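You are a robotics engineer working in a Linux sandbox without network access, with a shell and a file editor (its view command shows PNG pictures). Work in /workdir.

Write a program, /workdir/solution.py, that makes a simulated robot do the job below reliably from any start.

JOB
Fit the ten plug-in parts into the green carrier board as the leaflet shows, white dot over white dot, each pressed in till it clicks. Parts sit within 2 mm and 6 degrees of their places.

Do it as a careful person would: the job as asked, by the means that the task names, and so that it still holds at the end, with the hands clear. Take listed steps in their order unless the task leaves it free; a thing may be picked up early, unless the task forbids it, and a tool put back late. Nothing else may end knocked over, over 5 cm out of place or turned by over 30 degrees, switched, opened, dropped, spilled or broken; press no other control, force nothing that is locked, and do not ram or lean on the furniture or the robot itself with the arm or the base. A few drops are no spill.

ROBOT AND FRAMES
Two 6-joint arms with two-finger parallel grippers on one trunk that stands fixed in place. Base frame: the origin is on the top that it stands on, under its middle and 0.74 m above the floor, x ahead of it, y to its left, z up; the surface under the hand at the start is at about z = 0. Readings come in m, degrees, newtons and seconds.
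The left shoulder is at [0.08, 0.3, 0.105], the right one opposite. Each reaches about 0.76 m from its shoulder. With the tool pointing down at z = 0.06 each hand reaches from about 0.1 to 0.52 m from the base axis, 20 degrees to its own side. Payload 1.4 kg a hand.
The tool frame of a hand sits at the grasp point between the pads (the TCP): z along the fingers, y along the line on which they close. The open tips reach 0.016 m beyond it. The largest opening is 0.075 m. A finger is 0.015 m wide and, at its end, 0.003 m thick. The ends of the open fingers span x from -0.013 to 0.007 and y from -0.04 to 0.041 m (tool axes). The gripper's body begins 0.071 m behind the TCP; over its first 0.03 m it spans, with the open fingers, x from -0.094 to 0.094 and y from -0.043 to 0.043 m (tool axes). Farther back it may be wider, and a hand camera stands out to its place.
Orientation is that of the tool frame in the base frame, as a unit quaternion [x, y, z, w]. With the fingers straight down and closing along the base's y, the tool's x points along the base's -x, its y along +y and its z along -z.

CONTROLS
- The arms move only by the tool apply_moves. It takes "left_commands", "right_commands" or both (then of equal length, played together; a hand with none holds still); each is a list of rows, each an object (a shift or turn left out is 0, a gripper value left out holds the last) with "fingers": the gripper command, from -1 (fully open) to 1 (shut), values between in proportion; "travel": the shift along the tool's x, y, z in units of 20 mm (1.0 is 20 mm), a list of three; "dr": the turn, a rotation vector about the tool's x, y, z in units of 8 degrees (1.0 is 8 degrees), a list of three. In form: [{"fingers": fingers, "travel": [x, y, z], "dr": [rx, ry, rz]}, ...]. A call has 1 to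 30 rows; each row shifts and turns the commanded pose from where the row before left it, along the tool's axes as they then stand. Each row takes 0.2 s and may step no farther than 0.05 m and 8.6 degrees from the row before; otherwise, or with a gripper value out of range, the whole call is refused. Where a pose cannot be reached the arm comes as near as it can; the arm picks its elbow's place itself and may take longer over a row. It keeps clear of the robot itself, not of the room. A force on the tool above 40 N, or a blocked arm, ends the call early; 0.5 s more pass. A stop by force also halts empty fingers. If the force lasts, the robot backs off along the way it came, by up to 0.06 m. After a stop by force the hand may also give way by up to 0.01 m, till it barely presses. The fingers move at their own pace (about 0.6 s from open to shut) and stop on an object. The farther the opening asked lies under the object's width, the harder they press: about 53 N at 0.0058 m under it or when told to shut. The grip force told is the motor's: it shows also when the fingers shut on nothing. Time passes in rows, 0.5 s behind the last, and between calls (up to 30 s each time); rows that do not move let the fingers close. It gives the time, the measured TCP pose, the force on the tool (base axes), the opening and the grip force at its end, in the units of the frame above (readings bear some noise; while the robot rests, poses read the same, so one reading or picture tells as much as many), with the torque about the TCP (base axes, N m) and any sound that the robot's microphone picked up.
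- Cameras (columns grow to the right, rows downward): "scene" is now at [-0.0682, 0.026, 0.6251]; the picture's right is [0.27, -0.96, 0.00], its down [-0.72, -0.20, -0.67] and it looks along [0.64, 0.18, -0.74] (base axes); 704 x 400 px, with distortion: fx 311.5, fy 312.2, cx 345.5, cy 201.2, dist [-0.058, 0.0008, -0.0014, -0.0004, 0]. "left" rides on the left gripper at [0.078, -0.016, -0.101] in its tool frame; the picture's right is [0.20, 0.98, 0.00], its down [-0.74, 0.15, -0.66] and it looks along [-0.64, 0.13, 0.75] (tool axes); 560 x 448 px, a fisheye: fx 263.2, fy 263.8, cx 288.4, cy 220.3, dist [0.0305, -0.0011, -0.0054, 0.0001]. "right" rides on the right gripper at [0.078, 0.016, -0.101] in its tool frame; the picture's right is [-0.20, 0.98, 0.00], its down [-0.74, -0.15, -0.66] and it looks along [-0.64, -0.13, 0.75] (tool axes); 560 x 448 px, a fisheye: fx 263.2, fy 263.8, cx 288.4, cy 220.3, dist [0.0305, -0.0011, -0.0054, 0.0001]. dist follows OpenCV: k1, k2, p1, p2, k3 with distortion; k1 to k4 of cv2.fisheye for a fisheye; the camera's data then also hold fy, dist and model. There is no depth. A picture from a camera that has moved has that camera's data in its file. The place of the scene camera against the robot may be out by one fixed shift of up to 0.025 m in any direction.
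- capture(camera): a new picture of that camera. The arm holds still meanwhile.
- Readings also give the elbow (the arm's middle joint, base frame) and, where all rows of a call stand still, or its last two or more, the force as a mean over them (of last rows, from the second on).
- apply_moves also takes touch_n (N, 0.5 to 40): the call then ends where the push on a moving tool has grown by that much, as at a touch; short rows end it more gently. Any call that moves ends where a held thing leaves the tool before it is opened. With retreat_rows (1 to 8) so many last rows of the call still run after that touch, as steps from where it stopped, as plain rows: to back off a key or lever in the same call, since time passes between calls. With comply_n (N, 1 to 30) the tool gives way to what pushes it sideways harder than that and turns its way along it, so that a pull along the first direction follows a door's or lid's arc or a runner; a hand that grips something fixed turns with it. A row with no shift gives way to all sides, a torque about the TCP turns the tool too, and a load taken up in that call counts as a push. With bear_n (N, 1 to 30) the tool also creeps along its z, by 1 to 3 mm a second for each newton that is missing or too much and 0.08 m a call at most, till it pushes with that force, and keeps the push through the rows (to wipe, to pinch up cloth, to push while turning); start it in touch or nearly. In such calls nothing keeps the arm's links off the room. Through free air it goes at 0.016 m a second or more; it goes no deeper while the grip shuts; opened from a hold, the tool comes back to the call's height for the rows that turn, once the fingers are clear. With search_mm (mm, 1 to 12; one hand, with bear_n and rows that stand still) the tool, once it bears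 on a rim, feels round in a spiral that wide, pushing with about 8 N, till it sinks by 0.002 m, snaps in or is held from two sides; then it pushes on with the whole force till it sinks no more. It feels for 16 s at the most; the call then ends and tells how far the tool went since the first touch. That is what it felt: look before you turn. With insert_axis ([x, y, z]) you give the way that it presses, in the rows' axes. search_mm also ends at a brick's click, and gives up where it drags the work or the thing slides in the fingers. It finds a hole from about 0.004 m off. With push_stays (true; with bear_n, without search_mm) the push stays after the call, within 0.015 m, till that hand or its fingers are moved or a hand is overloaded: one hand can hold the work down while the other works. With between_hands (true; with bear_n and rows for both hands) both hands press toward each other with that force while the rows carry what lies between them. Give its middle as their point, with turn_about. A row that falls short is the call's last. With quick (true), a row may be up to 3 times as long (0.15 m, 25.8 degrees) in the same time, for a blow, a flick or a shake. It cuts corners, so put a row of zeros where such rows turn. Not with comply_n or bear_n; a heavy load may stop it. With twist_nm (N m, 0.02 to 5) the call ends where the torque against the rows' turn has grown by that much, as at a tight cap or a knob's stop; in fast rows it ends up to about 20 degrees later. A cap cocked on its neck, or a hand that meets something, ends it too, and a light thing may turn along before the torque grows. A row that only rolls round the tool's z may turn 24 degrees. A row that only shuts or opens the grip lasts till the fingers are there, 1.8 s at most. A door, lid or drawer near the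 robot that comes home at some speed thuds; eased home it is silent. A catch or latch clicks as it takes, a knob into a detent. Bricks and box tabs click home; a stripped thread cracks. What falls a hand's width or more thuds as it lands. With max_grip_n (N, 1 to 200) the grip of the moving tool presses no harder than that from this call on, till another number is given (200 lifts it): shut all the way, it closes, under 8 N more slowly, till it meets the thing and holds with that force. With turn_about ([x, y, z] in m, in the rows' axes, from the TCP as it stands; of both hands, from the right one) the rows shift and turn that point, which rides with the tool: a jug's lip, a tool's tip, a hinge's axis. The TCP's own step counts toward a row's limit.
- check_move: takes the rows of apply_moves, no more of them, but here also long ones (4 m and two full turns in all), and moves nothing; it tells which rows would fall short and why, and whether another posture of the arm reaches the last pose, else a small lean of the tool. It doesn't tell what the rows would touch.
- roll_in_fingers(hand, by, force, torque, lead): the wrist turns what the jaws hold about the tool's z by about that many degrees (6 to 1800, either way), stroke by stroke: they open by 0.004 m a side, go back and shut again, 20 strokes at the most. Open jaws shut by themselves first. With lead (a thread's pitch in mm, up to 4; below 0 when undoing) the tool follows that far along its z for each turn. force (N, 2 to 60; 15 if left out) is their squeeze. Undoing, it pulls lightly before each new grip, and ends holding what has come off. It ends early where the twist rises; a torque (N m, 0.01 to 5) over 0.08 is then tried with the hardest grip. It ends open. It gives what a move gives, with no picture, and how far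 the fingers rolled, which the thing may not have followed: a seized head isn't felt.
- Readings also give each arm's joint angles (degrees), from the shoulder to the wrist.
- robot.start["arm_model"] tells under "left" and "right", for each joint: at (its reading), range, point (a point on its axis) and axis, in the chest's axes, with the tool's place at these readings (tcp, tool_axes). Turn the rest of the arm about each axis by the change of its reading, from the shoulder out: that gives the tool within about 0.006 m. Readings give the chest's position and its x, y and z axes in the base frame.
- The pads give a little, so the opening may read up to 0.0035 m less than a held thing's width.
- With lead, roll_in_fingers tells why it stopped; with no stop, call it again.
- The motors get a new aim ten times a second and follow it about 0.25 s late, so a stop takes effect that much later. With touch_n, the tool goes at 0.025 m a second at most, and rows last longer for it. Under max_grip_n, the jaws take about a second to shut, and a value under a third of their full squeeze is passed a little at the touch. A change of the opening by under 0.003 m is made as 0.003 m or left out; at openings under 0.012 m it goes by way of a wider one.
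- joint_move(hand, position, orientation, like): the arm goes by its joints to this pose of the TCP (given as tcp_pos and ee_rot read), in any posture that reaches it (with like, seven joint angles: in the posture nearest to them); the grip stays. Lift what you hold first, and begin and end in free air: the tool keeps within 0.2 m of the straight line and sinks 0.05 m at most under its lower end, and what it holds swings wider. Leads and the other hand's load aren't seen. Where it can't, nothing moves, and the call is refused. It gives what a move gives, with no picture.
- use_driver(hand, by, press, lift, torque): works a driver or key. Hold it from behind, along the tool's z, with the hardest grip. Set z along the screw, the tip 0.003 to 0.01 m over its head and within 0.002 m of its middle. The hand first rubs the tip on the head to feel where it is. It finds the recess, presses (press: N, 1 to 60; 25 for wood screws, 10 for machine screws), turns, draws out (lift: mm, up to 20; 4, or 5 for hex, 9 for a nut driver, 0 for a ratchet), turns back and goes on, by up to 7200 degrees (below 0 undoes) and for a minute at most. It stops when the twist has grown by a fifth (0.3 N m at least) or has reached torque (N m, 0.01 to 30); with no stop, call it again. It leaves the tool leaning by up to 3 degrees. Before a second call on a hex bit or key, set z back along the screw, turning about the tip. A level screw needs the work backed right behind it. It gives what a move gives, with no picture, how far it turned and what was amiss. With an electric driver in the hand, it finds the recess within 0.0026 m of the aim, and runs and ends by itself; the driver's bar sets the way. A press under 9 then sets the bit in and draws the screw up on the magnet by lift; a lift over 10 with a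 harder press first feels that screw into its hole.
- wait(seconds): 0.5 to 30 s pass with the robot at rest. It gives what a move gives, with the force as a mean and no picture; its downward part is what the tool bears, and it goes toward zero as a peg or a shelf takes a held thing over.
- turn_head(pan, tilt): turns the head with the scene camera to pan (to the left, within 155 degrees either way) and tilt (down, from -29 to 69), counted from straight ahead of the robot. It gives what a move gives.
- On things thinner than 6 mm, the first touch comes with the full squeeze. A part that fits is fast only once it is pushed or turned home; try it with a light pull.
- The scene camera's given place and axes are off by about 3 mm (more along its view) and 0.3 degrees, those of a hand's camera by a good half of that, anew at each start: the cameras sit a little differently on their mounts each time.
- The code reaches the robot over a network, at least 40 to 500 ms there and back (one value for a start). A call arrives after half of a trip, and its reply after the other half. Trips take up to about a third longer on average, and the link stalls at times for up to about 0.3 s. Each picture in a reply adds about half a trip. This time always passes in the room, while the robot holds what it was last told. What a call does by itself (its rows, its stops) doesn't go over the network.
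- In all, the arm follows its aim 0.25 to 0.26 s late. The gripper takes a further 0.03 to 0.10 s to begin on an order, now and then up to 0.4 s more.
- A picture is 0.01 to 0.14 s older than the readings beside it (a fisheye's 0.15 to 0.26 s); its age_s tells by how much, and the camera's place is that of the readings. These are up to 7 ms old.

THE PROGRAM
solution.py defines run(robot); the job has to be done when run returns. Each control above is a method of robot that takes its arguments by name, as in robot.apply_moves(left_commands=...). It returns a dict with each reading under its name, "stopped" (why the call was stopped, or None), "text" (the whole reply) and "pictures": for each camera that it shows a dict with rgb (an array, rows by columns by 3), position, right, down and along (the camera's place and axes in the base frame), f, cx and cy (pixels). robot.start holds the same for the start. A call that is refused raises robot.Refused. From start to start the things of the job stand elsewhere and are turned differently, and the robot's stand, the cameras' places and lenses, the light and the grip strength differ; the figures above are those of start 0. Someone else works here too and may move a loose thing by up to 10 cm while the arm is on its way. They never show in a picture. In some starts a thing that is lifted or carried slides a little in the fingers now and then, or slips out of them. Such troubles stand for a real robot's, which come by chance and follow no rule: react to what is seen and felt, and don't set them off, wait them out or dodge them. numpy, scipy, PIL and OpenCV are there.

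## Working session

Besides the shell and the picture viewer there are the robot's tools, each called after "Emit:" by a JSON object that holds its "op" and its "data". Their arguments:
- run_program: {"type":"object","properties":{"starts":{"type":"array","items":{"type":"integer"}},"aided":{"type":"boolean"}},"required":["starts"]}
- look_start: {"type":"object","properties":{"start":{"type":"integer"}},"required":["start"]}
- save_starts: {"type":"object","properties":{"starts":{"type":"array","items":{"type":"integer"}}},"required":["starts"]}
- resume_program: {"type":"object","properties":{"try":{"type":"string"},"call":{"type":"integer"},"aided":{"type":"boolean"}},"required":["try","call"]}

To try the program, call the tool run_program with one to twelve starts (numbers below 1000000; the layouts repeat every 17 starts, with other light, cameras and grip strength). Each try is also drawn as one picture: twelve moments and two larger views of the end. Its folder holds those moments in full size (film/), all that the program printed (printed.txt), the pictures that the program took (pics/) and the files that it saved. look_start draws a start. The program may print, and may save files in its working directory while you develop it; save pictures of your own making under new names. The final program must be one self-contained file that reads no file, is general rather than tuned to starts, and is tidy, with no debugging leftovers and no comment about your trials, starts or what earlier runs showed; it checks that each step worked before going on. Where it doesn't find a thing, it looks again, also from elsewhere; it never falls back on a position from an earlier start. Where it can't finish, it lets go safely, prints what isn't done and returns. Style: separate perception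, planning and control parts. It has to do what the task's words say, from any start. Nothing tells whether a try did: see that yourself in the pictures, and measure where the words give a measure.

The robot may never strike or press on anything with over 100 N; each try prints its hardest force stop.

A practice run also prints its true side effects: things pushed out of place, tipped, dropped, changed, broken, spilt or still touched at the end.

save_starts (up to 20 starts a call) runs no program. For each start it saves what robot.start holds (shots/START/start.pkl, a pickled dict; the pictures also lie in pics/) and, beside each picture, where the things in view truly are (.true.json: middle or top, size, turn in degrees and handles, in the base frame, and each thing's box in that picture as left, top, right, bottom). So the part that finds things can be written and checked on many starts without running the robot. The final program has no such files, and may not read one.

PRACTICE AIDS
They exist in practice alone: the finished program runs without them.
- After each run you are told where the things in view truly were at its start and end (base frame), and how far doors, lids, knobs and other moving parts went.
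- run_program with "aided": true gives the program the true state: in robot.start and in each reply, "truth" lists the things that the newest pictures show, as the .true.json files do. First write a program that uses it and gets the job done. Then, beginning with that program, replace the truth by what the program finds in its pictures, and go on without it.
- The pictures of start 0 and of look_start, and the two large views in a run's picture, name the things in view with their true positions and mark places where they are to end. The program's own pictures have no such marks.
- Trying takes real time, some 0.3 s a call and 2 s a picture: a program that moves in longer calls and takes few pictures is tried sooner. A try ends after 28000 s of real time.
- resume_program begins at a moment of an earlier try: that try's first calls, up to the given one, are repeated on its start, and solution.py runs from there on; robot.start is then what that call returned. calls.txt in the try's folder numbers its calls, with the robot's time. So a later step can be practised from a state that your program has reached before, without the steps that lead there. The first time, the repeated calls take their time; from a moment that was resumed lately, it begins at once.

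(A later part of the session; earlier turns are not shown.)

```bash
cd /workdir; ls runs | tail -20; df -h . | tail -1; wc -l src/*; cat dev/brief.sh
```

```text
013_start6
014_start6
015_start6
016_start6
017_start23
018_start23
019_start6
020_start6
021_start6
022_start6
023_start20
024_start13
024_start20
024_start8
025_start0
025_start13
025_start2
025_start5
025_start7
025_start8
/dev/vda        252G  3.2G   78G   4% /
    14 src/0_head.py
    80 src/a_geometry.py
    86 src/a_kinematics.py
    83 src/b_solids.py
   176 src/b_things.py
   260 src/c_render.py
   234 src/d_views.py
   157 src/d_z_finding.py
   132 src/e_room.py
   231 src/e_z_plans.py
   224 src/f_control.py
   429 src/g_job.py
  2106 total
#!/bin/bash
# compact view of a run's log
grep -v "sync': 1\|   mount\|calibrate [0-9]" /workdir/runs/$1*/printed.txt | sed -E "s/ +/ /g; s/ F \[[^]]*\]//; s/call (left|right) [0-9]+ //; s/\[\('[a-z]{3}'.*\)\] //" | cut -c1-${W:-170}
```

```bash
cd /workdir; cat src/g_job.py
```

```text
# =============================================================================
# CONTROL: looking round
# =============================================================================

PARK = rad(-80), 0.22, 0.15       # swing, reach and height of an idle hand
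HEAD_TILT = 56
BENCH_HALF_WIDTH = 0.53           # parts are sought this far to either side of the board
CLOSE_LOOK = 0.9 * MM             # the size of a pixel from which a part can be placed exactly


class Workplace:
    """Keeps the world's model up with what the cameras show, and takes the hands through that world."""

    def __init__(self, robot):
        self.robot, self.hands = robot, {name: Hand(robot, name) for name in SIDES}
        self.scene_shift, self.world, self.calibration = np.zeros(3), None, None

    # ---- moving about

    def other(self, hand):
        return next(other for other in self.hands.values() if other is not hand)

    def room(self, hand, but=None, free_place=None):
        """What a hand must keep clear of while the other one is parked."""
        other = self.other(hand).arm
        return Room(hand.arm, self.world.blocks(but, free_place), arm_rods(other, other.posture(*PARK)))

    def way(self, hand, joints, opening=None, grip=None):
        """A clear path to some joint angles."""
        if not hand.aim_known:
            hand.sync()
        load = carry(grip.held, grip.part.model.outline) if grip else np.zeros((0, 3))
        path = route(self.room(hand, grip and grip.part), hand.joints, joints, max(hand.opening, opening or 0), load)
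        if path is None:
            raise Setback("there is no clear way")
        return path

    def travel(self, hand, joints, opening=None):
        hand.follow(self.way(hand, joints, opening), opening)

    def park(self, hand):
        if not hand.parked:
            self.travel(hand, hand.arm.posture(*PARK))
            hand.parked = True

    def use(self, name):
        """A hand that is ready to work, with the other one out of its way."""
        hand = self.hands[name]
        self.park(self.other(hand))
        if not hand.calibrated:
            self.calibrate(hand)
        return hand

    # ---- getting to know the place

    def scene_view(self, data, joints):
        picture = Picture(data)
        view = View(picture, shift(*self.scene_shift) @ picture.given, picture.valid)
        arms = [rod for hand, q in zip(self.hands.values(), joints) for rod in arm_rods(hand.arm, q)]
        return View(picture, view.camera, ~outline_mask(view, rods=arms))

    def hand_view(self, hand):
        view = hand.view()
        rods = arm_rods(hand.arm, hand.joints)[:1] + arm_rods(self.other(hand).arm, self.other(hand).joints)
        return View(view.picture, view.camera, view.usable & ~outline_mask(view, rods=rods), view.props)

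    def scene_shot(self, pan):
        self.robot.turn_head(pan=pan, tilt=HEAD_TILT)
        return self.robot.capture(camera="scene")["pictures"]["scene"], [hand.joints for hand in self.hands.values()]

    def set_up(self):
        """Draws the hands back, finds the board and the leaflet, calibrates an arm and looks for the parts."""
        shots = [(self.robot.start["pictures"]["scene"], [hand.joints for hand in self.hands.values()])]
        for hand in self.hands.values():
            hand.sync()
            back = hand.arm.posture(hand.joints[0], *PARK[1:], hand.joints[5])
            hand.follow([*span(hand.joints, back, rad(5))[1:], *span(back, hand.arm.posture(*PARK), rad(6))[1:]])
            hand.parked = True
        board, leaflet = NO_FIT, None
        for pan in (0, 35, -35):
            shots.insert(0, self.scene_shot(pan))
            views = [self.scene_view(*shot) for shot in shots]
            board, leaflet = max(board, find_board(views[0]), key=agreement_of), find_leaflet(views)
            if board.pose is not None and leaflet is not None:
                break
        else:
            raise Setback("the board or the leaflet isn't to be seen")
        seen_at = place_of(board.pose)
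        self.world = World(spin(Z, heading(board.pose), (*seen_at[:2], BOARD_HEIGHT)), leaflet)
        self.calibration = Calibration(dict(zip((hand.arm for hand in self.hands.values()), shots[-1][1])), self.world.board)
        self.use(min(self.hands, key=lambda name: norm(self.hands[name].arm.foot - seen_at)))
        self.scene_shift = place_of(self.world.board) - seen_at
        views = [self.scene_view(*shot) for shot in shots]
        corrected = find_leaflet(views)
        self.world.leaflet = leaflet if corrected is None else corrected
        note("set up", self.world.board, self.scene_shift, self.world.leaflet)  # DEBUG
        for view in reversed(views):
            self.observe(view)

    def calibrate(self, hand):
        """Looks at the board from several sides, to learn the arm's errors and the camera's place on the hand."""
        arm, mounts = hand.arm, []
        joints, costs = viewpoints(self.room(hand), place_of(self.world.board), 0.21, 0.04)
        joints = joints[costs < costs.min(initial=np.inf) + 0.7]
        chosen = list(joints[spread_out(joints * (2, 2, 2, 1.5, 1.5, 1), 6)])
        while chosen:
            try:
                self.travel(hand, chosen.pop(int(norm(chosen - hand.joints, axis=1).argmin())), 0.05)
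            except Setback:
                continue
            view = hand.view()
            doubt = 0.045 if len(self.calibration.sightings[arm]) < 2 else 0.015
            board = fit_board(view, self.world.board, doubt, riders=self.world.riders())
            if board.pose is not None:
                note("calibrate", board.agreement, twist_between(self.world.board, board.pose))  # DEBUG
                self.calibration.add(arm, hand.joints, inv(view.camera) @ board.pose)
                self.world.board = self.calibration.board
                mounts.append(fit_fingers(view, [(board_model(), board.pose)]))
                note("   mount", mounts[-1].agreement, place_of(mounts[-1].pose))  # DEBUG
        if len(mounts) < 2:
            hand.blind = self.other(hand).calibrated
            raise Setback(f"the {hand.name} hand's camera doesn't see the board")
        mounts = [place_of(mount.pose) for mount in mounts if mount.agreement > 0.75]
        if mounts:
            arm.mount = frame(arm.mount[:3, :3], np.median(mounts, 0))
        self.calibration.solve()
        self.world.board, hand.calibrated = self.calibration.board, True
        note("calibrated", hand.name, deg(arm.joint_errors), place_of(arm.mount))  # DEBUG

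    # ---- keeping track of the loose parts

    def observe(self, view, focus=None):
        """Brings the list of loose parts up to date with a view. The part in focus is placed exactly, or dropped from it."""
        world = self.world
        hidden = outline_mask(view, world.fixed_blocks() + ROBOT_BLOCKS, ROBOT_RODS)
        for model, pose in view.props:
            hidden |= Drawing(view.picture, [(model, inv(view.camera) @ pose)], (0, 0, *view.picture.size), 1).cover(0) > 0
        hidden, seen = grow(hidden, 2), []
        for blob in find_blobs(view, hidden):
            if abs(blob.middle[Y] - world.board[Y, 3]) > BENCH_HALF_WIDTH:
                continue
            near = [part for part in world.loose if part not in seen and norm((part.middle - blob.middle)[:2]) < 0.025]
            part = min(near, key=lambda part: norm(part.middle - blob.middle), default=Part())
            if not blob.whole and part.kind is None and any(norm(spot - blob.middle) < 0.02 for spot in world.false_spots):
                continue
            sharper = blob.whole and (part.doubtful or blob.pixel_size < 0.5 * part.pixel_size)
            if part is focus or part.kind is None or (sharper and (focus is None or part.doubtful)):
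                if not self.identify(blob, part, exactly=part is focus):
                    continue
            seen.append(part)
        if focus is not None and focus not in seen:
            world.false_spots.append(focus.middle)
        world.loose = seen + [part for part in world.loose if part not in seen and part is not focus
                              and not view.shows_bare(part.middle, hidden)]
        listed(self, view)  # DEBUG

    def identify(self, blob, part, exactly):
        """Tells whether a patch is one of the parts that are still wanted, and if so notes it."""
        kinds = {PLACES[place].kind for place in range(len(PLACES)) if place not in self.world.seated}
        tries = [(kinds, False)] + [(kinds, True)] * bool(blob.pixel_size < CLOSE_LOOK and (exactly or blob.whole))
        best = Sighting(None, None, 0.0)
        expected = [blob.recall(part.kind, part.pose)] if exactly and part.pixel_size < CLOSE_LOOK else []
        for some, tumbled in [([part.kind], False)] * exactly + tries:
            sightings = blob.recognise(some, tumbled)
            found = blob.pinpoint(sightings, self.world.fixtures(), expected) if exactly else sightings[0]
            best = max(best, found, key=lambda s: s.score)
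            if best.score > 0.75:
                break
        identified(self, blob, best, exactly)  # DEBUG
        if best.score > (0.55 if exactly or not blob.whole else 0.25):
            part.see(best.kind, best.pose, blob.pixel_size, doubtful=not (exactly or blob.whole))
            return True
        return False

    def inspect(self, point, distance, focus=None):
        """Looks at a point with whichever hand sees it best."""
        options = [(cost + norm(hand.arm.foot - point), name, joints) for name, hand in self.hands.items() if not hand.blind
                   for joints, cost in zip(*(best[:3] for best in viewpoints(self.room(hand), point, distance, 0.012)))]
        for _, name, joints in sorted(options, key=lambda option: option[0]):
            with suppress(Setback):
                self.travel(self.use(name), joints, FULL_OPENING)
                return self.observe(self.hand_view(self.hands[name]), focus)
        if focus is not None:
            self.world.loose.remove(focus)
            self.world.false_spots.append(focus.middle)

    def survey(self, pan):
        for hand in self.hands.values():
            self.park(hand)
        self.observe(self.scene_view(*self.scene_shot(pan)))

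    def searches(self, kind, near):
        """Ever wider looks for a part, one after another."""
        def doubts(kinds):
            for part in sorted(self.world.loose, key=lambda part: norm(part.middle - near)):
                if part in self.world.loose and part.doubtful and part.kind in kinds:
                    yield partial(self.inspect, part.middle, 0.17, part)

        yield from doubts([kind])
        yield partial(self.survey, 0)
        yield from doubts([kind])
        yield partial(self.inspect, near, 0.2)
        yield from doubts(SYMMETRY)
        spots = [np.array([x, y, 0.01]) for x in (0.12, 0.28, 0.44) for y in self.world.board[Y, 3] + np.linspace(-0.4, 0.4, 5)]
        for look in [partial(self.survey, 40), partial(self.survey, -40),
                     *(partial(self.inspect, spot, 0.24) for spot in sorted(spots, key=lambda spot: norm(spot - near)))]:
            yield look
            yield from doubts([kind])

    def find(self, kind, near):
        """A loose part of a kind, or None. If none is known, it is sought from the head and with the hands."""
        def known():
            parts = [part for part in self.world.loose if part.kind == kind and not part.doubtful]
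            return min(parts, key=lambda part: (part.setbacks // 3, norm(part.middle - near)), default=None)

        for look in self.searches(kind, near):
            if known():
                break
            with suppress(Setback):
                look()
        return known()


# =============================================================================
# CONTROL: the job
# =============================================================================

ORDER = [0, 1, 2, 3, 4, 5, 6, 9, 7, 8]    # the leaflet leaves the order of the last three free
MOST_GRASPS = 12                          # for one place
RIM = 0.0059                              # a plug that rests on its socket stands this much too high
HOVER = 0.003                             # over the rim, while the plug is lined up
MOST_LANDINGS = 7                         # for one grasp
FEEL_N, PRESS_N = 12, (20, 30)


class Job(Workplace):
    def run(self):
        with suppress(Setback):
            self.set_up()
            for place in ORDER:
                self.fill(place)
        for hand in self.hands.values():
            with suppress(Setback):
                self.park(hand)
        missing = [place for place in ORDER if self.world is None or place not in self.world.seated]
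        print("Not fitted: " + ", ".join(PLACES[place].kind for place in missing) if missing else "All ten parts are fitted.")

    def fill(self, place):
        """Gets a part into one place of the board, by as many grasps as it takes."""
        near = place_of(self.world.seat(place))
        for _ in range(MOST_GRASPS):
            part = self.find(PLACES[place].kind, near)
            if part is None:
                return
            note("=====", place, part.kind, part.middle)  # DEBUG
            try:
                step = self.hover_over(part, place)
                self.handle(self.hands[step.hand], part, place, step)
            except Setback as setback:
                note("SETBACK", setback)  # DEBUG
                part.setbacks += 1
            if place in self.world.seated:
                return
            near = part.middle

    def hover_over(self, part, place):
        """Brings a hand over a part, looks at it closely and gives the step to take with it."""
        step, looks, kind = None, 0, part.kind
        while looks < 5:
            if part not in self.world.loose or part.kind != kind:
                raise Setback("the part isn't where it was seen")
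            rooms = {name: self.room(hand, part, place) for name, hand in self.hands.items() if not hand.blind}
            step = Journey(self.world, part, place, rooms).next_step(step)
            planned(self, part, step)  # DEBUG
            if step is None:
                if looks:
                    break
                self.inspect(part.middle, 0.17, part)
                looks += 1
                continue
            hand = self.use(step.hand)
            hover = lookout(hand.arm, step.grasp)
            distance, angle = gap_between(hand.pose, hand.arm.true_pose(hover))
            there = looks and distance < 0.015 and angle < rad(20)
            opening = min(step.hold.width + 0.022, FULL_OPENING)
            try:
                path = [] if there else self.way(hand, hover, opening)
                if not hand.can_follow([*path, *hand.line(raised(step.grasp, APPROACH / 2), step.grasp)]):
                    raise Setback("the arm can't get down to the part")
            except Setback as setback:
                note("   bad hold", setback)  # DEBUG
                part.bad_holds.add((step.hand, step.number))
                continue
            if there:
                return step
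            hand.follow(path, opening)
            self.observe(self.hand_view(hand), part)
            looks += 1
        part.doubtful = True
        raise Setback("there is no way to take the part")

    def handle(self, hand, part, place, step):
        """Picks a part up and plugs it in or sets it down. Whatever happens, the hand ends empty and clear."""
        origin, grip = part.pose, None
        try:
            grip = self.pick_up(hand, part, place, step)
            if step.final:
                self.plug_in(grip, place, step.target)
            else:
                self.set_down(grip, step.target)
        except Setback as setback:
            note("   trouble:", setback)  # DEBUG
            with suppress(Setback):
                if grip and grip.holds:
                    self.withdraw(grip)
                    self.set_down(grip, origin)
            part.awkward_holds.add((step.hand, step.number))
            raise
        finally:
            self.let_go(hand)

    def let_go(self, hand):
        if not hand.aim_known:
            hand.sync()
        hand.set_opening(hand.opening + FINGER_ROOM + 0.003)
        hand.rise(APPROACH + 0.008)
        hand.view()  # DEBUG

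    def withdraw(self, grip):
        grip.hand.sync()
        grip.hand.rise(max(BOARD_HEIGHT + APPROACH - grip.pose[Z, 3], 0.005))

    def pick_up(self, hand, part, place, step):
        """Takes a part from the table, and gives its pose in the tool's frame."""
        hold, room = step.hold, self.room(hand, part, place)
        joints = hand.arm.joints_for(step.grasp)[None]
        openings = np.minimum(hold.width + FINGER_ROOM + np.array([0.008, 0.004, 0]), FULL_OPENING)
        opening = max(openings, key=lambda width: min(room.clearance(joints, width).things[0], 0.004))
        hand.glide(raised(step.grasp, APPROACH - 0.003), opening)
        for height in (0, 0.0025):    # fingers that are too low close on a module's wider PCB
            if hand.settle(raised(step.grasp, height), 0.0015, 3) > 0.004:
                raise Setback("the fingers don't get down to the part")
            hand.close()
            if hand.opening < hold.width + 0.002:
                break
            note("   wide", hand.opening * 1000)  # DEBUG
            hand.set_opening(opening)
        if not hold.width - 0.004 < hand.opening < hold.width + 0.002:
            note("   width", hand.opening * 1000)  # DEBUG
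            raise Setback("the fingers haven't closed on the part as planned")
        off = twist_between(np.eye(4), inv(hand.pose) @ raised(part.pose, height) @ hold.tool)
        grasped(self, hand, part, step, off)  # DEBUG
        return Grip(hand, part, nudge(np.eye(4), off * (1, 0, 1, 0, 1, 0)) @ inv(hold.tool))

    def bring(self, grip, target):
        """Carries a part to above a pose."""
        hand = grip.hand
        if grip.pose[Z, 3] < APPROACH:
            hand.rise(APPROACH)
            grip.check(hand.view(), self.world.fixtures())
        joints = hand.arm.joints_for(raised(eased(grip.tool_for(target)), APPROACH))
        if limit_margin(joints) < rad(-3):
            raise Setback("the part can't be brought there as it is held")
        hand.follow(self.way(hand, within_limits(joints, rad(0.5)), grip=grip))

    def set_down(self, grip, target):
        hand, part = grip.hand, grip.part
        self.bring(grip, target)
        with suppress(Setback):
            grip.check(hand.view(), self.world.fixtures())
        tool = eased(grip.tool_for(target))
        lowest = carry(tool @ grip.held, part.model.outline)[:, Z].min()
        hand.glide(raised(tool, 0.006 - lowest))
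        hand.glide(raised(tool, -0.003 - lowest))
        part.see(part.kind, target)
        part.bad_holds.clear()

    def look_at_socket(self, grip, seat):
        """The seat as the hand's camera shows it. The held part's pose is brought up to date, too."""
        view, carried = grip.hand.view(), [(grip.part.model, grip.pose)]
        board = fit_board(view, self.world.board, 0, carried, self.world.riders())
        if board.pose is None:
            board = fit_board(view, self.world.board, 0.015, carried, self.world.riders())
        if board.pose is None:
            raise Setback("the board isn't seen")
        correction = board.pose @ inv(self.world.board)
        grip.check(view, [(model, correction @ pose) for model, pose in self.world.fixtures()])
        at_socket(self, grip, board, correction @ seat)  # DEBUG
        return correction @ seat

    def plug_in(self, grip, place, seat):
        """Lowers the plug onto its socket till it sinks in, and presses it home."""
        hand, search = grip.hand, SocketSearch()
        self.bring(grip, seat)
        hand.clicked = False
        for _ in range(MOST_LANDINGS):
            self.land(grip, seat, search.aim)
            rim = inv(hand.pose) @ self.look_at_socket(grip, seat) @ shift(0, 0, RIM)
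            offset = place_of(inv(rim) @ grip.held)
            for force in PRESS_N:
                if not hand.clicked and (offset[Z] < -0.0015 or norm(offset[:2]) < 0.0007):
                    with suppress(Setback):
                        hand.bear(force, 8)
            hand.sync()
            if hand.clicked:
                self.look_at_socket(grip, seat)  # DEBUG
                self.world.loose.remove(grip.part)
                self.world.seated.add(place)
                return
            search.missed(grip.rests_on(rim)[:2], offset[:2] - search.aim)
            note("   miss", grip.rests_on(rim), "drift", np.r_[search.drifts[-1], 0])  # DEBUG
        raise Setback("the part doesn't go in")

    def land(self, grip, seat, offset):
        """Lines the plug up over a spot of its socket, and sets it down there with a light push."""
        hand = grip.hand
        hand.glide(raised(grip.tool_for(seat), RIM + 0.012))
        hand.sync()
        seen_seat = self.look_at_socket(grip, seat)
        goal, plug = grip.tool_for(seen_seat @ shift(*offset, RIM)), place_of(grip.held)
        hand.glide(raised(goal, HOVER + 0.001))
        hand.poise(goal, plug, HOVER)
        hand.lower(goal, plug, RIM + 0.004)
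        landed(self, hand, seen_seat, grip.held, offset)  # DEBUG
        hand.bear(FEEL_N, 5)


def run(robot):
    Job(robot).run()
```

```bash
cd /workdir; cat src/e_room.py src/e_z_plans.py
```

```text
# =============================================================================
# PLANNING: what stands where, and how far a hand stays from it
# =============================================================================

Block = namedtuple("Block", "pose half")     # an oriented box: its middle's frame and half its size
Clearance = namedtuple("Clearance", "things robot table")
FAR = 0.05                                   # clearances beyond this are all alike
LINK_RADIUS = 0.045


def block(pose, low, high):
    return Block(pose @ shift(*np.add(low, high) / 2), np.subtract(high, low) / 2)


ROBOT_RODS = [((0.06, y, 0), (0.06, y, 0.10), 0.048) for y in (-0.3, 0.3)] + [((-0.03, 0, 0), (-0.03, 0, 0.06), 0.072)]
MAST = ((-0.03, 0, 0.07), (-0.09, 0, 0.6), 0.04)
ROBOT_BLOCKS = [block(shift(0.06, y + step, 0), (-0.037, -0.034, -0.1), (0.037, 0.034, 0.009))
                for y in (-0.3, 0.3) for step in (-0.07, 0.07)]


class Part:
    """A loose part. It is doubtful while it has been seen only in part and from afar."""

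    def __init__(self):
        self.kind = self.pose = self.model = None
        self.pixel_size, self.doubtful, self.setbacks = np.inf, True, 0
        self.bad_holds, self.awkward_holds = set(), set()    # those that can't be had, and those that have failed

    def see(self, kind, pose, pixel_size=np.inf, doubtful=False):
        if kind == "buzzer" and pose[Z, Z] > 0.99:
            pose = pose @ spin(Z, -heading(pose))
        self.kind, self.pose, self.model = kind, pose, part_model(kind)
        self.pixel_size, self.doubtful = pixel_size, doubtful
        return self

    @property
    def middle(self):
        return carry(self.pose, self.model.middle)


class World:
    """All that is known of the work area."""

    def __init__(self, board, leaflet):
        self.board, self.leaflet = board, leaflet
        self.loose, self.seated, self.false_spots = [], set(), []

    def seat(self, place):
        return self.board @ seat_on_board(place)

    def riders(self):
        """The seated parts, with their poses on the board."""
        return [(part_model(PLACES[place].kind), seat_on_board(place)) for place in self.seated]

    def fixtures(self):
        return [(board_model(), self.board)] + [(model, self.board @ pose) for model, pose in self.riders()]

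    def fixed_blocks(self):
        blocks = [block(self.board, solid.low, solid.high) for solid in board_model().solids[:2]]
        blocks += [block(pose, model.low, model.high) for model, pose in self.fixtures()[1:]]
        return blocks + [block(self.leaflet, (-0.004, -0.215, 0), (0.15, 0.215, 0.305))]

    def blocks(self, but=None, free_place=None):
        """Boxes round everything but one part and the socket that it goes to."""
        blocks = [block(part.pose, part.model.low, part.model.high) for part in self.loose
                  if part is not but and not part.doubtful]
        for place in set(range(len(PLACES))) - self.seated - {free_place}:
            outline = part_model(PLACES[place].kind).high[:2] + SOCKET_WALL * MM
            blocks.append(block(self.seat(place), (*-outline, 0), (*outline, SOCKET_HEIGHT * MM)))
        return blocks + self.fixed_blocks()


@lru_cache(64)
def gripper_points(opening):
    """Points on the gripper, in the tool's frame (opening in mm)."""
    points = []
    for z in (16.3, 11, 5, -3, -12, -26, -40, -55):
        back, front, outer = (np.interp(-z, (-16.3, 12, 55), v) for v in ((-6.6, -33, -98), (6.6, 13, 22), (3, 8, 26)))
        for x, side, y in itertools.product(span(back, front, 8 if z > -10 else 22), (-1, 1), (0, outer)):
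            points.append((x, side * (opening / 2 + (y if x > -50 else y / 2)), z))
    points += itertools.product(span(-95, 28, 35), span(-47, 47, 35), (-70, -100))
    return np.array(points) * MM


def hand_points(arm, opening):
    housing = np.array(list(itertools.product((-14, 0, 14), (-14, 14), (-24, 0)))) * MM
    return np.vstack([gripper_points(2 * round(opening / 2 / MM)), carry(arm.mount, housing),
                      span(place_of(arm.mount), (0, 0, -0.13), 0.025)])


def arm_rods(arm, joints):
    shoulder, elbow, wrist, roll, tool = map(place_of, arm.true_links(joints))
    return [(shoulder, elbow, LINK_RADIUS), (elbow, wrist, 0.06), (wrist, roll, 0.06), (roll, (roll + 2 * tool) / 3, 0.09)]


def distance_to_blocks(points, blocks):
    """Each point's distance to the nearest block; below 0 inside one."""
    flat = points.reshape(-1, 3)
    (x, y, z), nearest = flat.T.copy(), np.full(len(flat), 1.0)
    for pose, half in blocks:
        middle, reach = place_of(pose), np.abs(pose[:3, :3]) @ half + FAR + LINK_RADIUS * (half[Z] > 0.1)
        near = np.flatnonzero((np.abs(x - middle[X]) < reach[X]) & (np.abs(y - middle[Y]) < reach[Y])
                              & (z < middle[Z] + reach[Z]))
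        outside = np.abs((flat[near] - middle) @ pose[:3, :3]) - half
        nearest[near] = np.minimum(nearest[near], norm(np.maximum(outside, 0), axis=1) + np.minimum(outside.max(1), 0))
    return nearest.reshape(points.shape[:-1])


def distance_to_rod(points, a, b, radius):
    offset, length = points - a, np.subtract(b, a)
    along = np.clip((offset * length).sum(-1) / (length ** 2).sum(-1), 0, 1)
    return norm(offset - along[..., None] * length, axis=-1) - radius


class Room:
    """What one arm has to keep clear of."""

    def __init__(self, arm, blocks, other_arm):
        self.arm, self.blocks, self.rods = arm, blocks, [*ROBOT_RODS, MAST, *other_arm]

    def clearance(self, joints, opening, load=np.zeros((0, 3))):
        """How far the arm stays from things, the robot's body and the table, at each of some joint angles."""
        shoulder, elbow, wrist, roll, tool = self.arm.true_links(joints)
        hand = carry(tool, np.vstack([load, hand_points(self.arm, opening)]))
        motors = np.concatenate([place_of(wrist)[:, None], carry(roll, [(0, 0, 0), (0, 0, 0.045)])], 1)
        points = np.concatenate([hand, motors], 1)
        radii = np.r_[np.zeros(hand.shape[1]), [LINK_RADIUS] * motors.shape[1]]
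        rods = self.rods + [(place_of(shoulder)[:, None], place_of(elbow)[:, None], 0.04)]
        body = [distance_to_rod(points[:, ::-2], *rod) - radii[::-2] for rod in rods]
        body += [distance_to_blocks(hand, ROBOT_BLOCKS)]
        return Clearance(np.minimum((distance_to_blocks(points, self.blocks) - radii).min(1), FAR),
                         np.minimum(np.concatenate(body, 1).min(1), FAR), hand[..., Z].min(1))
# =============================================================================
# PLANNING: holds, regrasps and routes
# =============================================================================

Hold = namedtuple("Hold", "tool width plugs cost")   # the tool's pose in the part's frame; fit to plug it in?
Step = namedtuple("Step", "hand number hold grasp target final")

APPROACH = 0.032                  # the straight way down to a part, a socket or the table
FINGER_ROOM = 0.008               # by how much the jaws open beyond a part's width, at the least
PITCH_RANGE = rad([-35.5, 48.5])  # beyond it the gripper would come too near the table
TURNING_PITCH = rad(38.5)
HALF_TIP = 0.0066


def holds_along(closing, approach, tip, width, plugs, cost):
    """A hold with the camera on either side."""
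    return [Hold(frame(np.array([np.cross(y, approach), y, approach]).T, tip - TIP * approach), width * MM, plugs, cost)
            for y in (closing, -closing)]


@lru_cache(None)
def holds_of(kind):
    """The ways to take a part: from above as it stands, and from its sides, to move it or to turn it over."""
    model, axes, holds = part_model(kind), np.eye(3), []
    for angle, width, height, plugs in TOP_GRIPS[kind]:
        closing = spin(Z, rad(angle))[:3, X]
        for lean in rad([0, -18, 18]):
            tip = UP * (height * MM + HALF_TIP * abs(np.sin(lean)))
            approach = np.sin(lean) * np.cross(closing, UP) - np.cos(lean) * UP
            holds += holds_along(closing, approach, tip, width, plugs and not lean, 2 * abs(lean) + 0.3 * (not plugs))
    for axis, width, middle in SIDE_GRIPS[kind]:
        faces = [sign * axes[other] for other in range(3) if other != axis for sign in (1, -1)]
        for up, lean in itertools.product(faces, [0, -rad(18), rad(18), -TURNING_PITCH, TURNING_PITCH]):
            if up[Z] > 0 and abs(lean) < TURNING_PITCH:
                continue
            approach = np.sin(lean) * np.cross(axes[axis], up) - np.cos(lean) * up
            tip = np.multiply(middle, MM) + 0.004 * approach
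            for face in (face for face in faces if -face @ approach > 0.5):
                floor = min(face @ model.low, face @ model.high) + HALF_TIP * norm(np.cross(face, approach))
                tip += face * max(0, floor + 0.002 - face @ tip)
            holds += holds_along(axes[axis], approach, tip, width, False, 3.5 * lean ** 2)
    return holds


def eased(tool):
    """Tool poses with their pitch brought into its range, about the fingertips."""
    pitch = pitch_of(tool)
    return tool @ spin(Y, pitch - np.clip(pitch, *PITCH_RANGE), (0, 0, TIP)) @ shift(0, 0, -TIP)


def shortfall(value, wanted):
    return np.maximum(1 - value / wanted, 0)


def canted(tool, width, side):
    """A tool pose that leans sideways as far as a part of this width allows."""
    angle = np.arcsin(min(0.005 / width, 0.22))
    lowest = carry(tool, (0, 0, TIP))[Z] - HALF_TIP * abs(tool[Z, X])
    rise = (width / 2 + FINGER_ROOM) * np.sin(angle) - (lowest - 0.001) * (lowest < 0.006)
    return raised(tool @ spin(X, side * angle, (0, 0, TIP)) @ shift(0, 0, -TIP), rise)


def usable(tools):
    """Which tool poses close about level and come from above."""
    return (np.abs(tools[:, Z, Y]) < 0.25) & (np.abs(pitch_of(tools) - PITCH_RANGE.mean()) < rad(55))


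def hold_costs(room, hold, tools, spare=0.0):
    """How awkward each of some tool poses is; infinite where it can't be had with room to spare."""
    costs, able = np.full(len(tools), np.inf), np.flatnonzero(usable(tools))
    tools = eased(tools[able])
    joints = room.arm.joints_for(tools)
    margin = np.minimum(limit_margin(joints), limit_margin(room.arm.joints_for(raised(tools, APPROACH))) + rad(2))
    reached = margin > rad(2.5) + 12 * spare
    if reached.any():
        free = room.clearance(joints[reached], hold.width + FINGER_ROOM)
        reach = norm(place_of(tools[reached])[:, :2] - room.arm.foot[:2], axis=1)
        cost = (hold.cost + shortfall(margin[reached], rad(15)) + 3 * shortfall(free.things, 0.02) ** 2
                + 3 * shortfall(free.robot, 0.04) ** 2 + 10 * np.maximum(np.abs(reach - 0.3) - 0.1, 0))
        clear = (np.minimum(free.things, free.robot) > 0.002 + spare) & (free.table > -0.001)
        costs[able[reached]] = np.where(clear, cost, np.inf)
    return costs


class Journey:
    """The best way for a part into its socket: at once, or set down and taken anew on the way."""

    REGRASP_COST = 2.5

    def __init__(self, world, part, place, rooms):
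        self.world, self.part, self.rooms = world, part, rooms
        self.options = [(name, number, hold) for name in rooms for number, hold in enumerate(holds_of(part.kind))]
        self.seats = world.seat(place) @ spin(Z, np.linspace(0, 2 * np.pi, SYMMETRY[part.kind], endpoint=False))
        self.plugging = self._costs(self.seats)
        self.plugging[[not hold.plugs for _, _, hold in self.options]] = np.inf

    def _costs(self, poses, spare=0.0):
        return np.array([hold_costs(self.rooms[name], hold, poses @ hold.tool, spare) for name, _, hold in self.options])

    def _spots(self):
        """Free places on the table between the arms' feet."""
        grid = itertools.product(np.arange(0.12, 0.45, 0.04), np.arange(-0.32, 0.33, 0.04), [0.004])
        spots = np.array([(*self.part.middle[:2], 0.004)] + list(grid))
        free = distance_to_blocks(spots, self.world.blocks(self.part) + ROBOT_BLOCKS)
        spots = spots[free > norm(self.part.model.high[:2]) + 0.018]
        return spots[spread_out(spots, 24)]

    @cached_property
    def _detours(self):
        """For each option: the cost of going on by way of the table, and where to set the part down."""
        kind, spots = self.part.kind, self._spots()
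        faces = [face for face in resting_faces(kind) if face[Z, Z] > 0.9 or self.part.pose[Z, Z] < -0.5
                 or face[Z, :3] @ self.part.pose[Z, :3] > 0.8]
        rests = np.array([spin(Z, yaw, (*spot[:2], 0)) @ face
                          for face in faces for spot in spots for yaw in rad(np.arange(0, 360, 30))])
        costs = self._costs(rests, spare=0.008) + 0.5 * norm(place_of(rests) - self.part.middle, axis=1)
        to_go = self.plugging.min(1)
        for _ in range(4):
            onward = costs + (costs + to_go[:, None]).min(0) + self.REGRASP_COST
            to_go = np.minimum(to_go, onward.min(1))
        return onward.min(1), rests[onward.argmin(1)]

    def _taking(self, name, number, hold):
        """The cost and the tool's pose for taking the part where it is."""
        tool = self.part.pose @ hold.tool
        if (name, number) in self.part.bad_holds or not usable(tool[None])[0]:
            return np.inf, tool
        tools = np.array([eased(tool)] + [canted(eased(tool), hold.width, side) for side in (-1, 1)])
        costs = hold_costs(self.rooms[name], hold, tools) + (0, 3, 3) + 1.5 * ((name, number) in self.part.awkward_holds)
        return costs.min(), tools[costs.argmin()]

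    def next_step(self, favour=None):
        """The hold to take now and where it leads, or None. A favoured step is kept if it is nearly as good."""
        taking, grasps = zip(*(self._taking(*option) for option in self.options))
        taking = np.array(taking) - [0.3 * (favour is not None and favour[:2] == option[:2]) for option in self.options]
        direct = self.plugging.min(1)
        if (taking + direct).min() < self.REGRASP_COST + 1:
            detour, rests = np.full(len(direct), np.inf), None
        else:
            detour, rests = self._detours
        total = taking + np.minimum(direct, detour)
        best = total.argmin()
        self.cost = total[best]  # DEBUG
        if not np.isfinite(total[best]):
            return None
        final = direct[best] <= detour[best]
        return Step(*self.options[best], grasps[best], self.seats[self.plugging[best].argmin()] if final else rests[best], final)


def spread_out(points, count):
    """The indices of some points that lie far apart, beginning with the first."""
    chosen, distance = [], np.full(len(points), np.inf)
    for _ in range(min(count, len(points))):
        chosen.append(distance.argmax())
        distance = np.minimum(distance, norm(points - points[chosen[-1]], axis=1))
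    return chosen


def lifted(arm, joints, height):
    """Joint angles with the tool at least so high; it leans outward where the wrist can't keep it as it is."""
    tool = arm.true_pose(joints)
    rise = max(height - tool[Z, 3], 0)
    higher = arm.joints_for(raised(tool, rise))
    if limit_margin(higher) < rad(-5):
        higher = joints - (0, rise / max(norm(place_of(tool)[:2] - arm.foot[:2]), 0.15), 0, 0, 0, 0)
    return within_limits(higher, min(rad(2), max(limit_margin(joints), 0)))


def lookout(arm, grasp):
    """Joint angles straight above a grasp, high enough for the camera to look down on the part."""
    hover = raised(grasp, APPROACH)
    joints = within_limits(arm.joints_for(hover), rad(0.5))
    lack = 0.11 - (hover @ arm.mount)[Z, 3]
    return lifted(arm, joints, hover[Z, 3] + lack) if lack > 0 else joints


def route(room, start, goal, opening, load=np.zeros((0, 3)), margin=0.016):
    """Joint angles that lead low and clear from one posture to another, or None."""
    arm, best, best_slack = room.arm, None, 0.004 - margin
    base = max(arm.true_pose(np.array([start, goal]))[:, Z, 3])
    for rise, reach in itertools.product((0, 0.015, 0.035, 0.06), (None, 0.34, 0.26, 0.19)):
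        height = min(base, 0.12) + rise
        ends = [lifted(arm, q, height) for q in (start, goal)]
        ways = [arm.posture(q[0], reach, height, q[5]) for q in (start, goal)] if reach else []
        stops = [start, ends[0], *ways, ends[1], goal]
        path = np.vstack([start] + [span(a, b, rad(4))[1:] for a, b in zip(stops, stops[1:]) if norm(a - b) > 1e-3])
        free = room.clearance(path, opening, load)
        free = np.minimum(np.minimum(free.things, free.robot), free.table - 0.012)
        way = np.r_[0, np.cumsum(norm(np.diff(place_of(arm.true_pose(path)), axis=0), axis=1))]
        wanted = np.minimum(np.minimum(free[0] + 0.25 * way, free[-1] + 0.25 * (way[-1] - way)) - 0.002, margin)
        slack = (free - wanted).min()
        if slack >= 0:
            return path[1:]
        if slack > best_slack and free[1:-1].min(initial=FAR) > 0.003:
            best, best_slack = path[1:], slack
    return best


def viewpoints(room, target, distance, margin):
    """Joint angles at which a hand's camera has a point well in view from about some distance, the best first."""
    arm = room.arm
    ways = itertools.product(rad(np.arange(0, 360, 20)), rad([-35, -18, 0, 20, 38]), rad([8, 22]), (1, 1.25, 1.5, 1.8, 2.1))
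    tools, costs = [], []
    for yaw, pitch, ahead, factor in ways:
        tool = tool_at(target, yaw, pitch)
        tools.append(tool @ shift(*(factor * distance * np.array([np.sin(ahead), 0, -np.cos(ahead)]) - place_of(arm.mount))))
        costs.append(factor + 0.5 * abs(pitch))
    joints, costs = arm.joints_for(np.array(tools)), np.array(costs)
    joints, costs = (values[limit_margin(joints) > rad(4)] for values in (joints, costs))
    if not len(joints):
        return joints, costs
    free = room.clearance(joints, FULL_OPENING)
    order = [i for i in costs.argsort() if min(free.things[i], free.robot[i], free.table[i] - 0.025) > margin]
    return joints[order], costs[order]


class SocketSearch:
    """Where to aim a plug next, going by the spots at which it has stayed on the socket's rim."""

    STEP, CAPTURE = 0.0002, 0.0008

    def __init__(self):
        self.grid = np.moveaxis(np.mgrid[-15:16, -15:16], 0, -1) * self.STEP
        self.chance = (1 + (norm(self.grid, axis=-1) / self.CAPTURE) ** 2) ** -2
        self.aim, self.drifts = np.zeros(2), [np.zeros(2)]

    def missed(self, spot, drift):
        """Notes where the plug stood, and how far the arm had taken it off its aim."""
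        self.chance *= 1 - 0.8 * np.exp(-(norm(self.grid - spot, axis=-1) / self.CAPTURE) ** 4)
        self.drifts.append(np.clip(drift, -0.002, 0.002))
        self.aim = self.grid.reshape(-1, 2)[blur(self.chance, 0.0006 / self.STEP).argmax()] - np.mean(self.drifts, 0)
```

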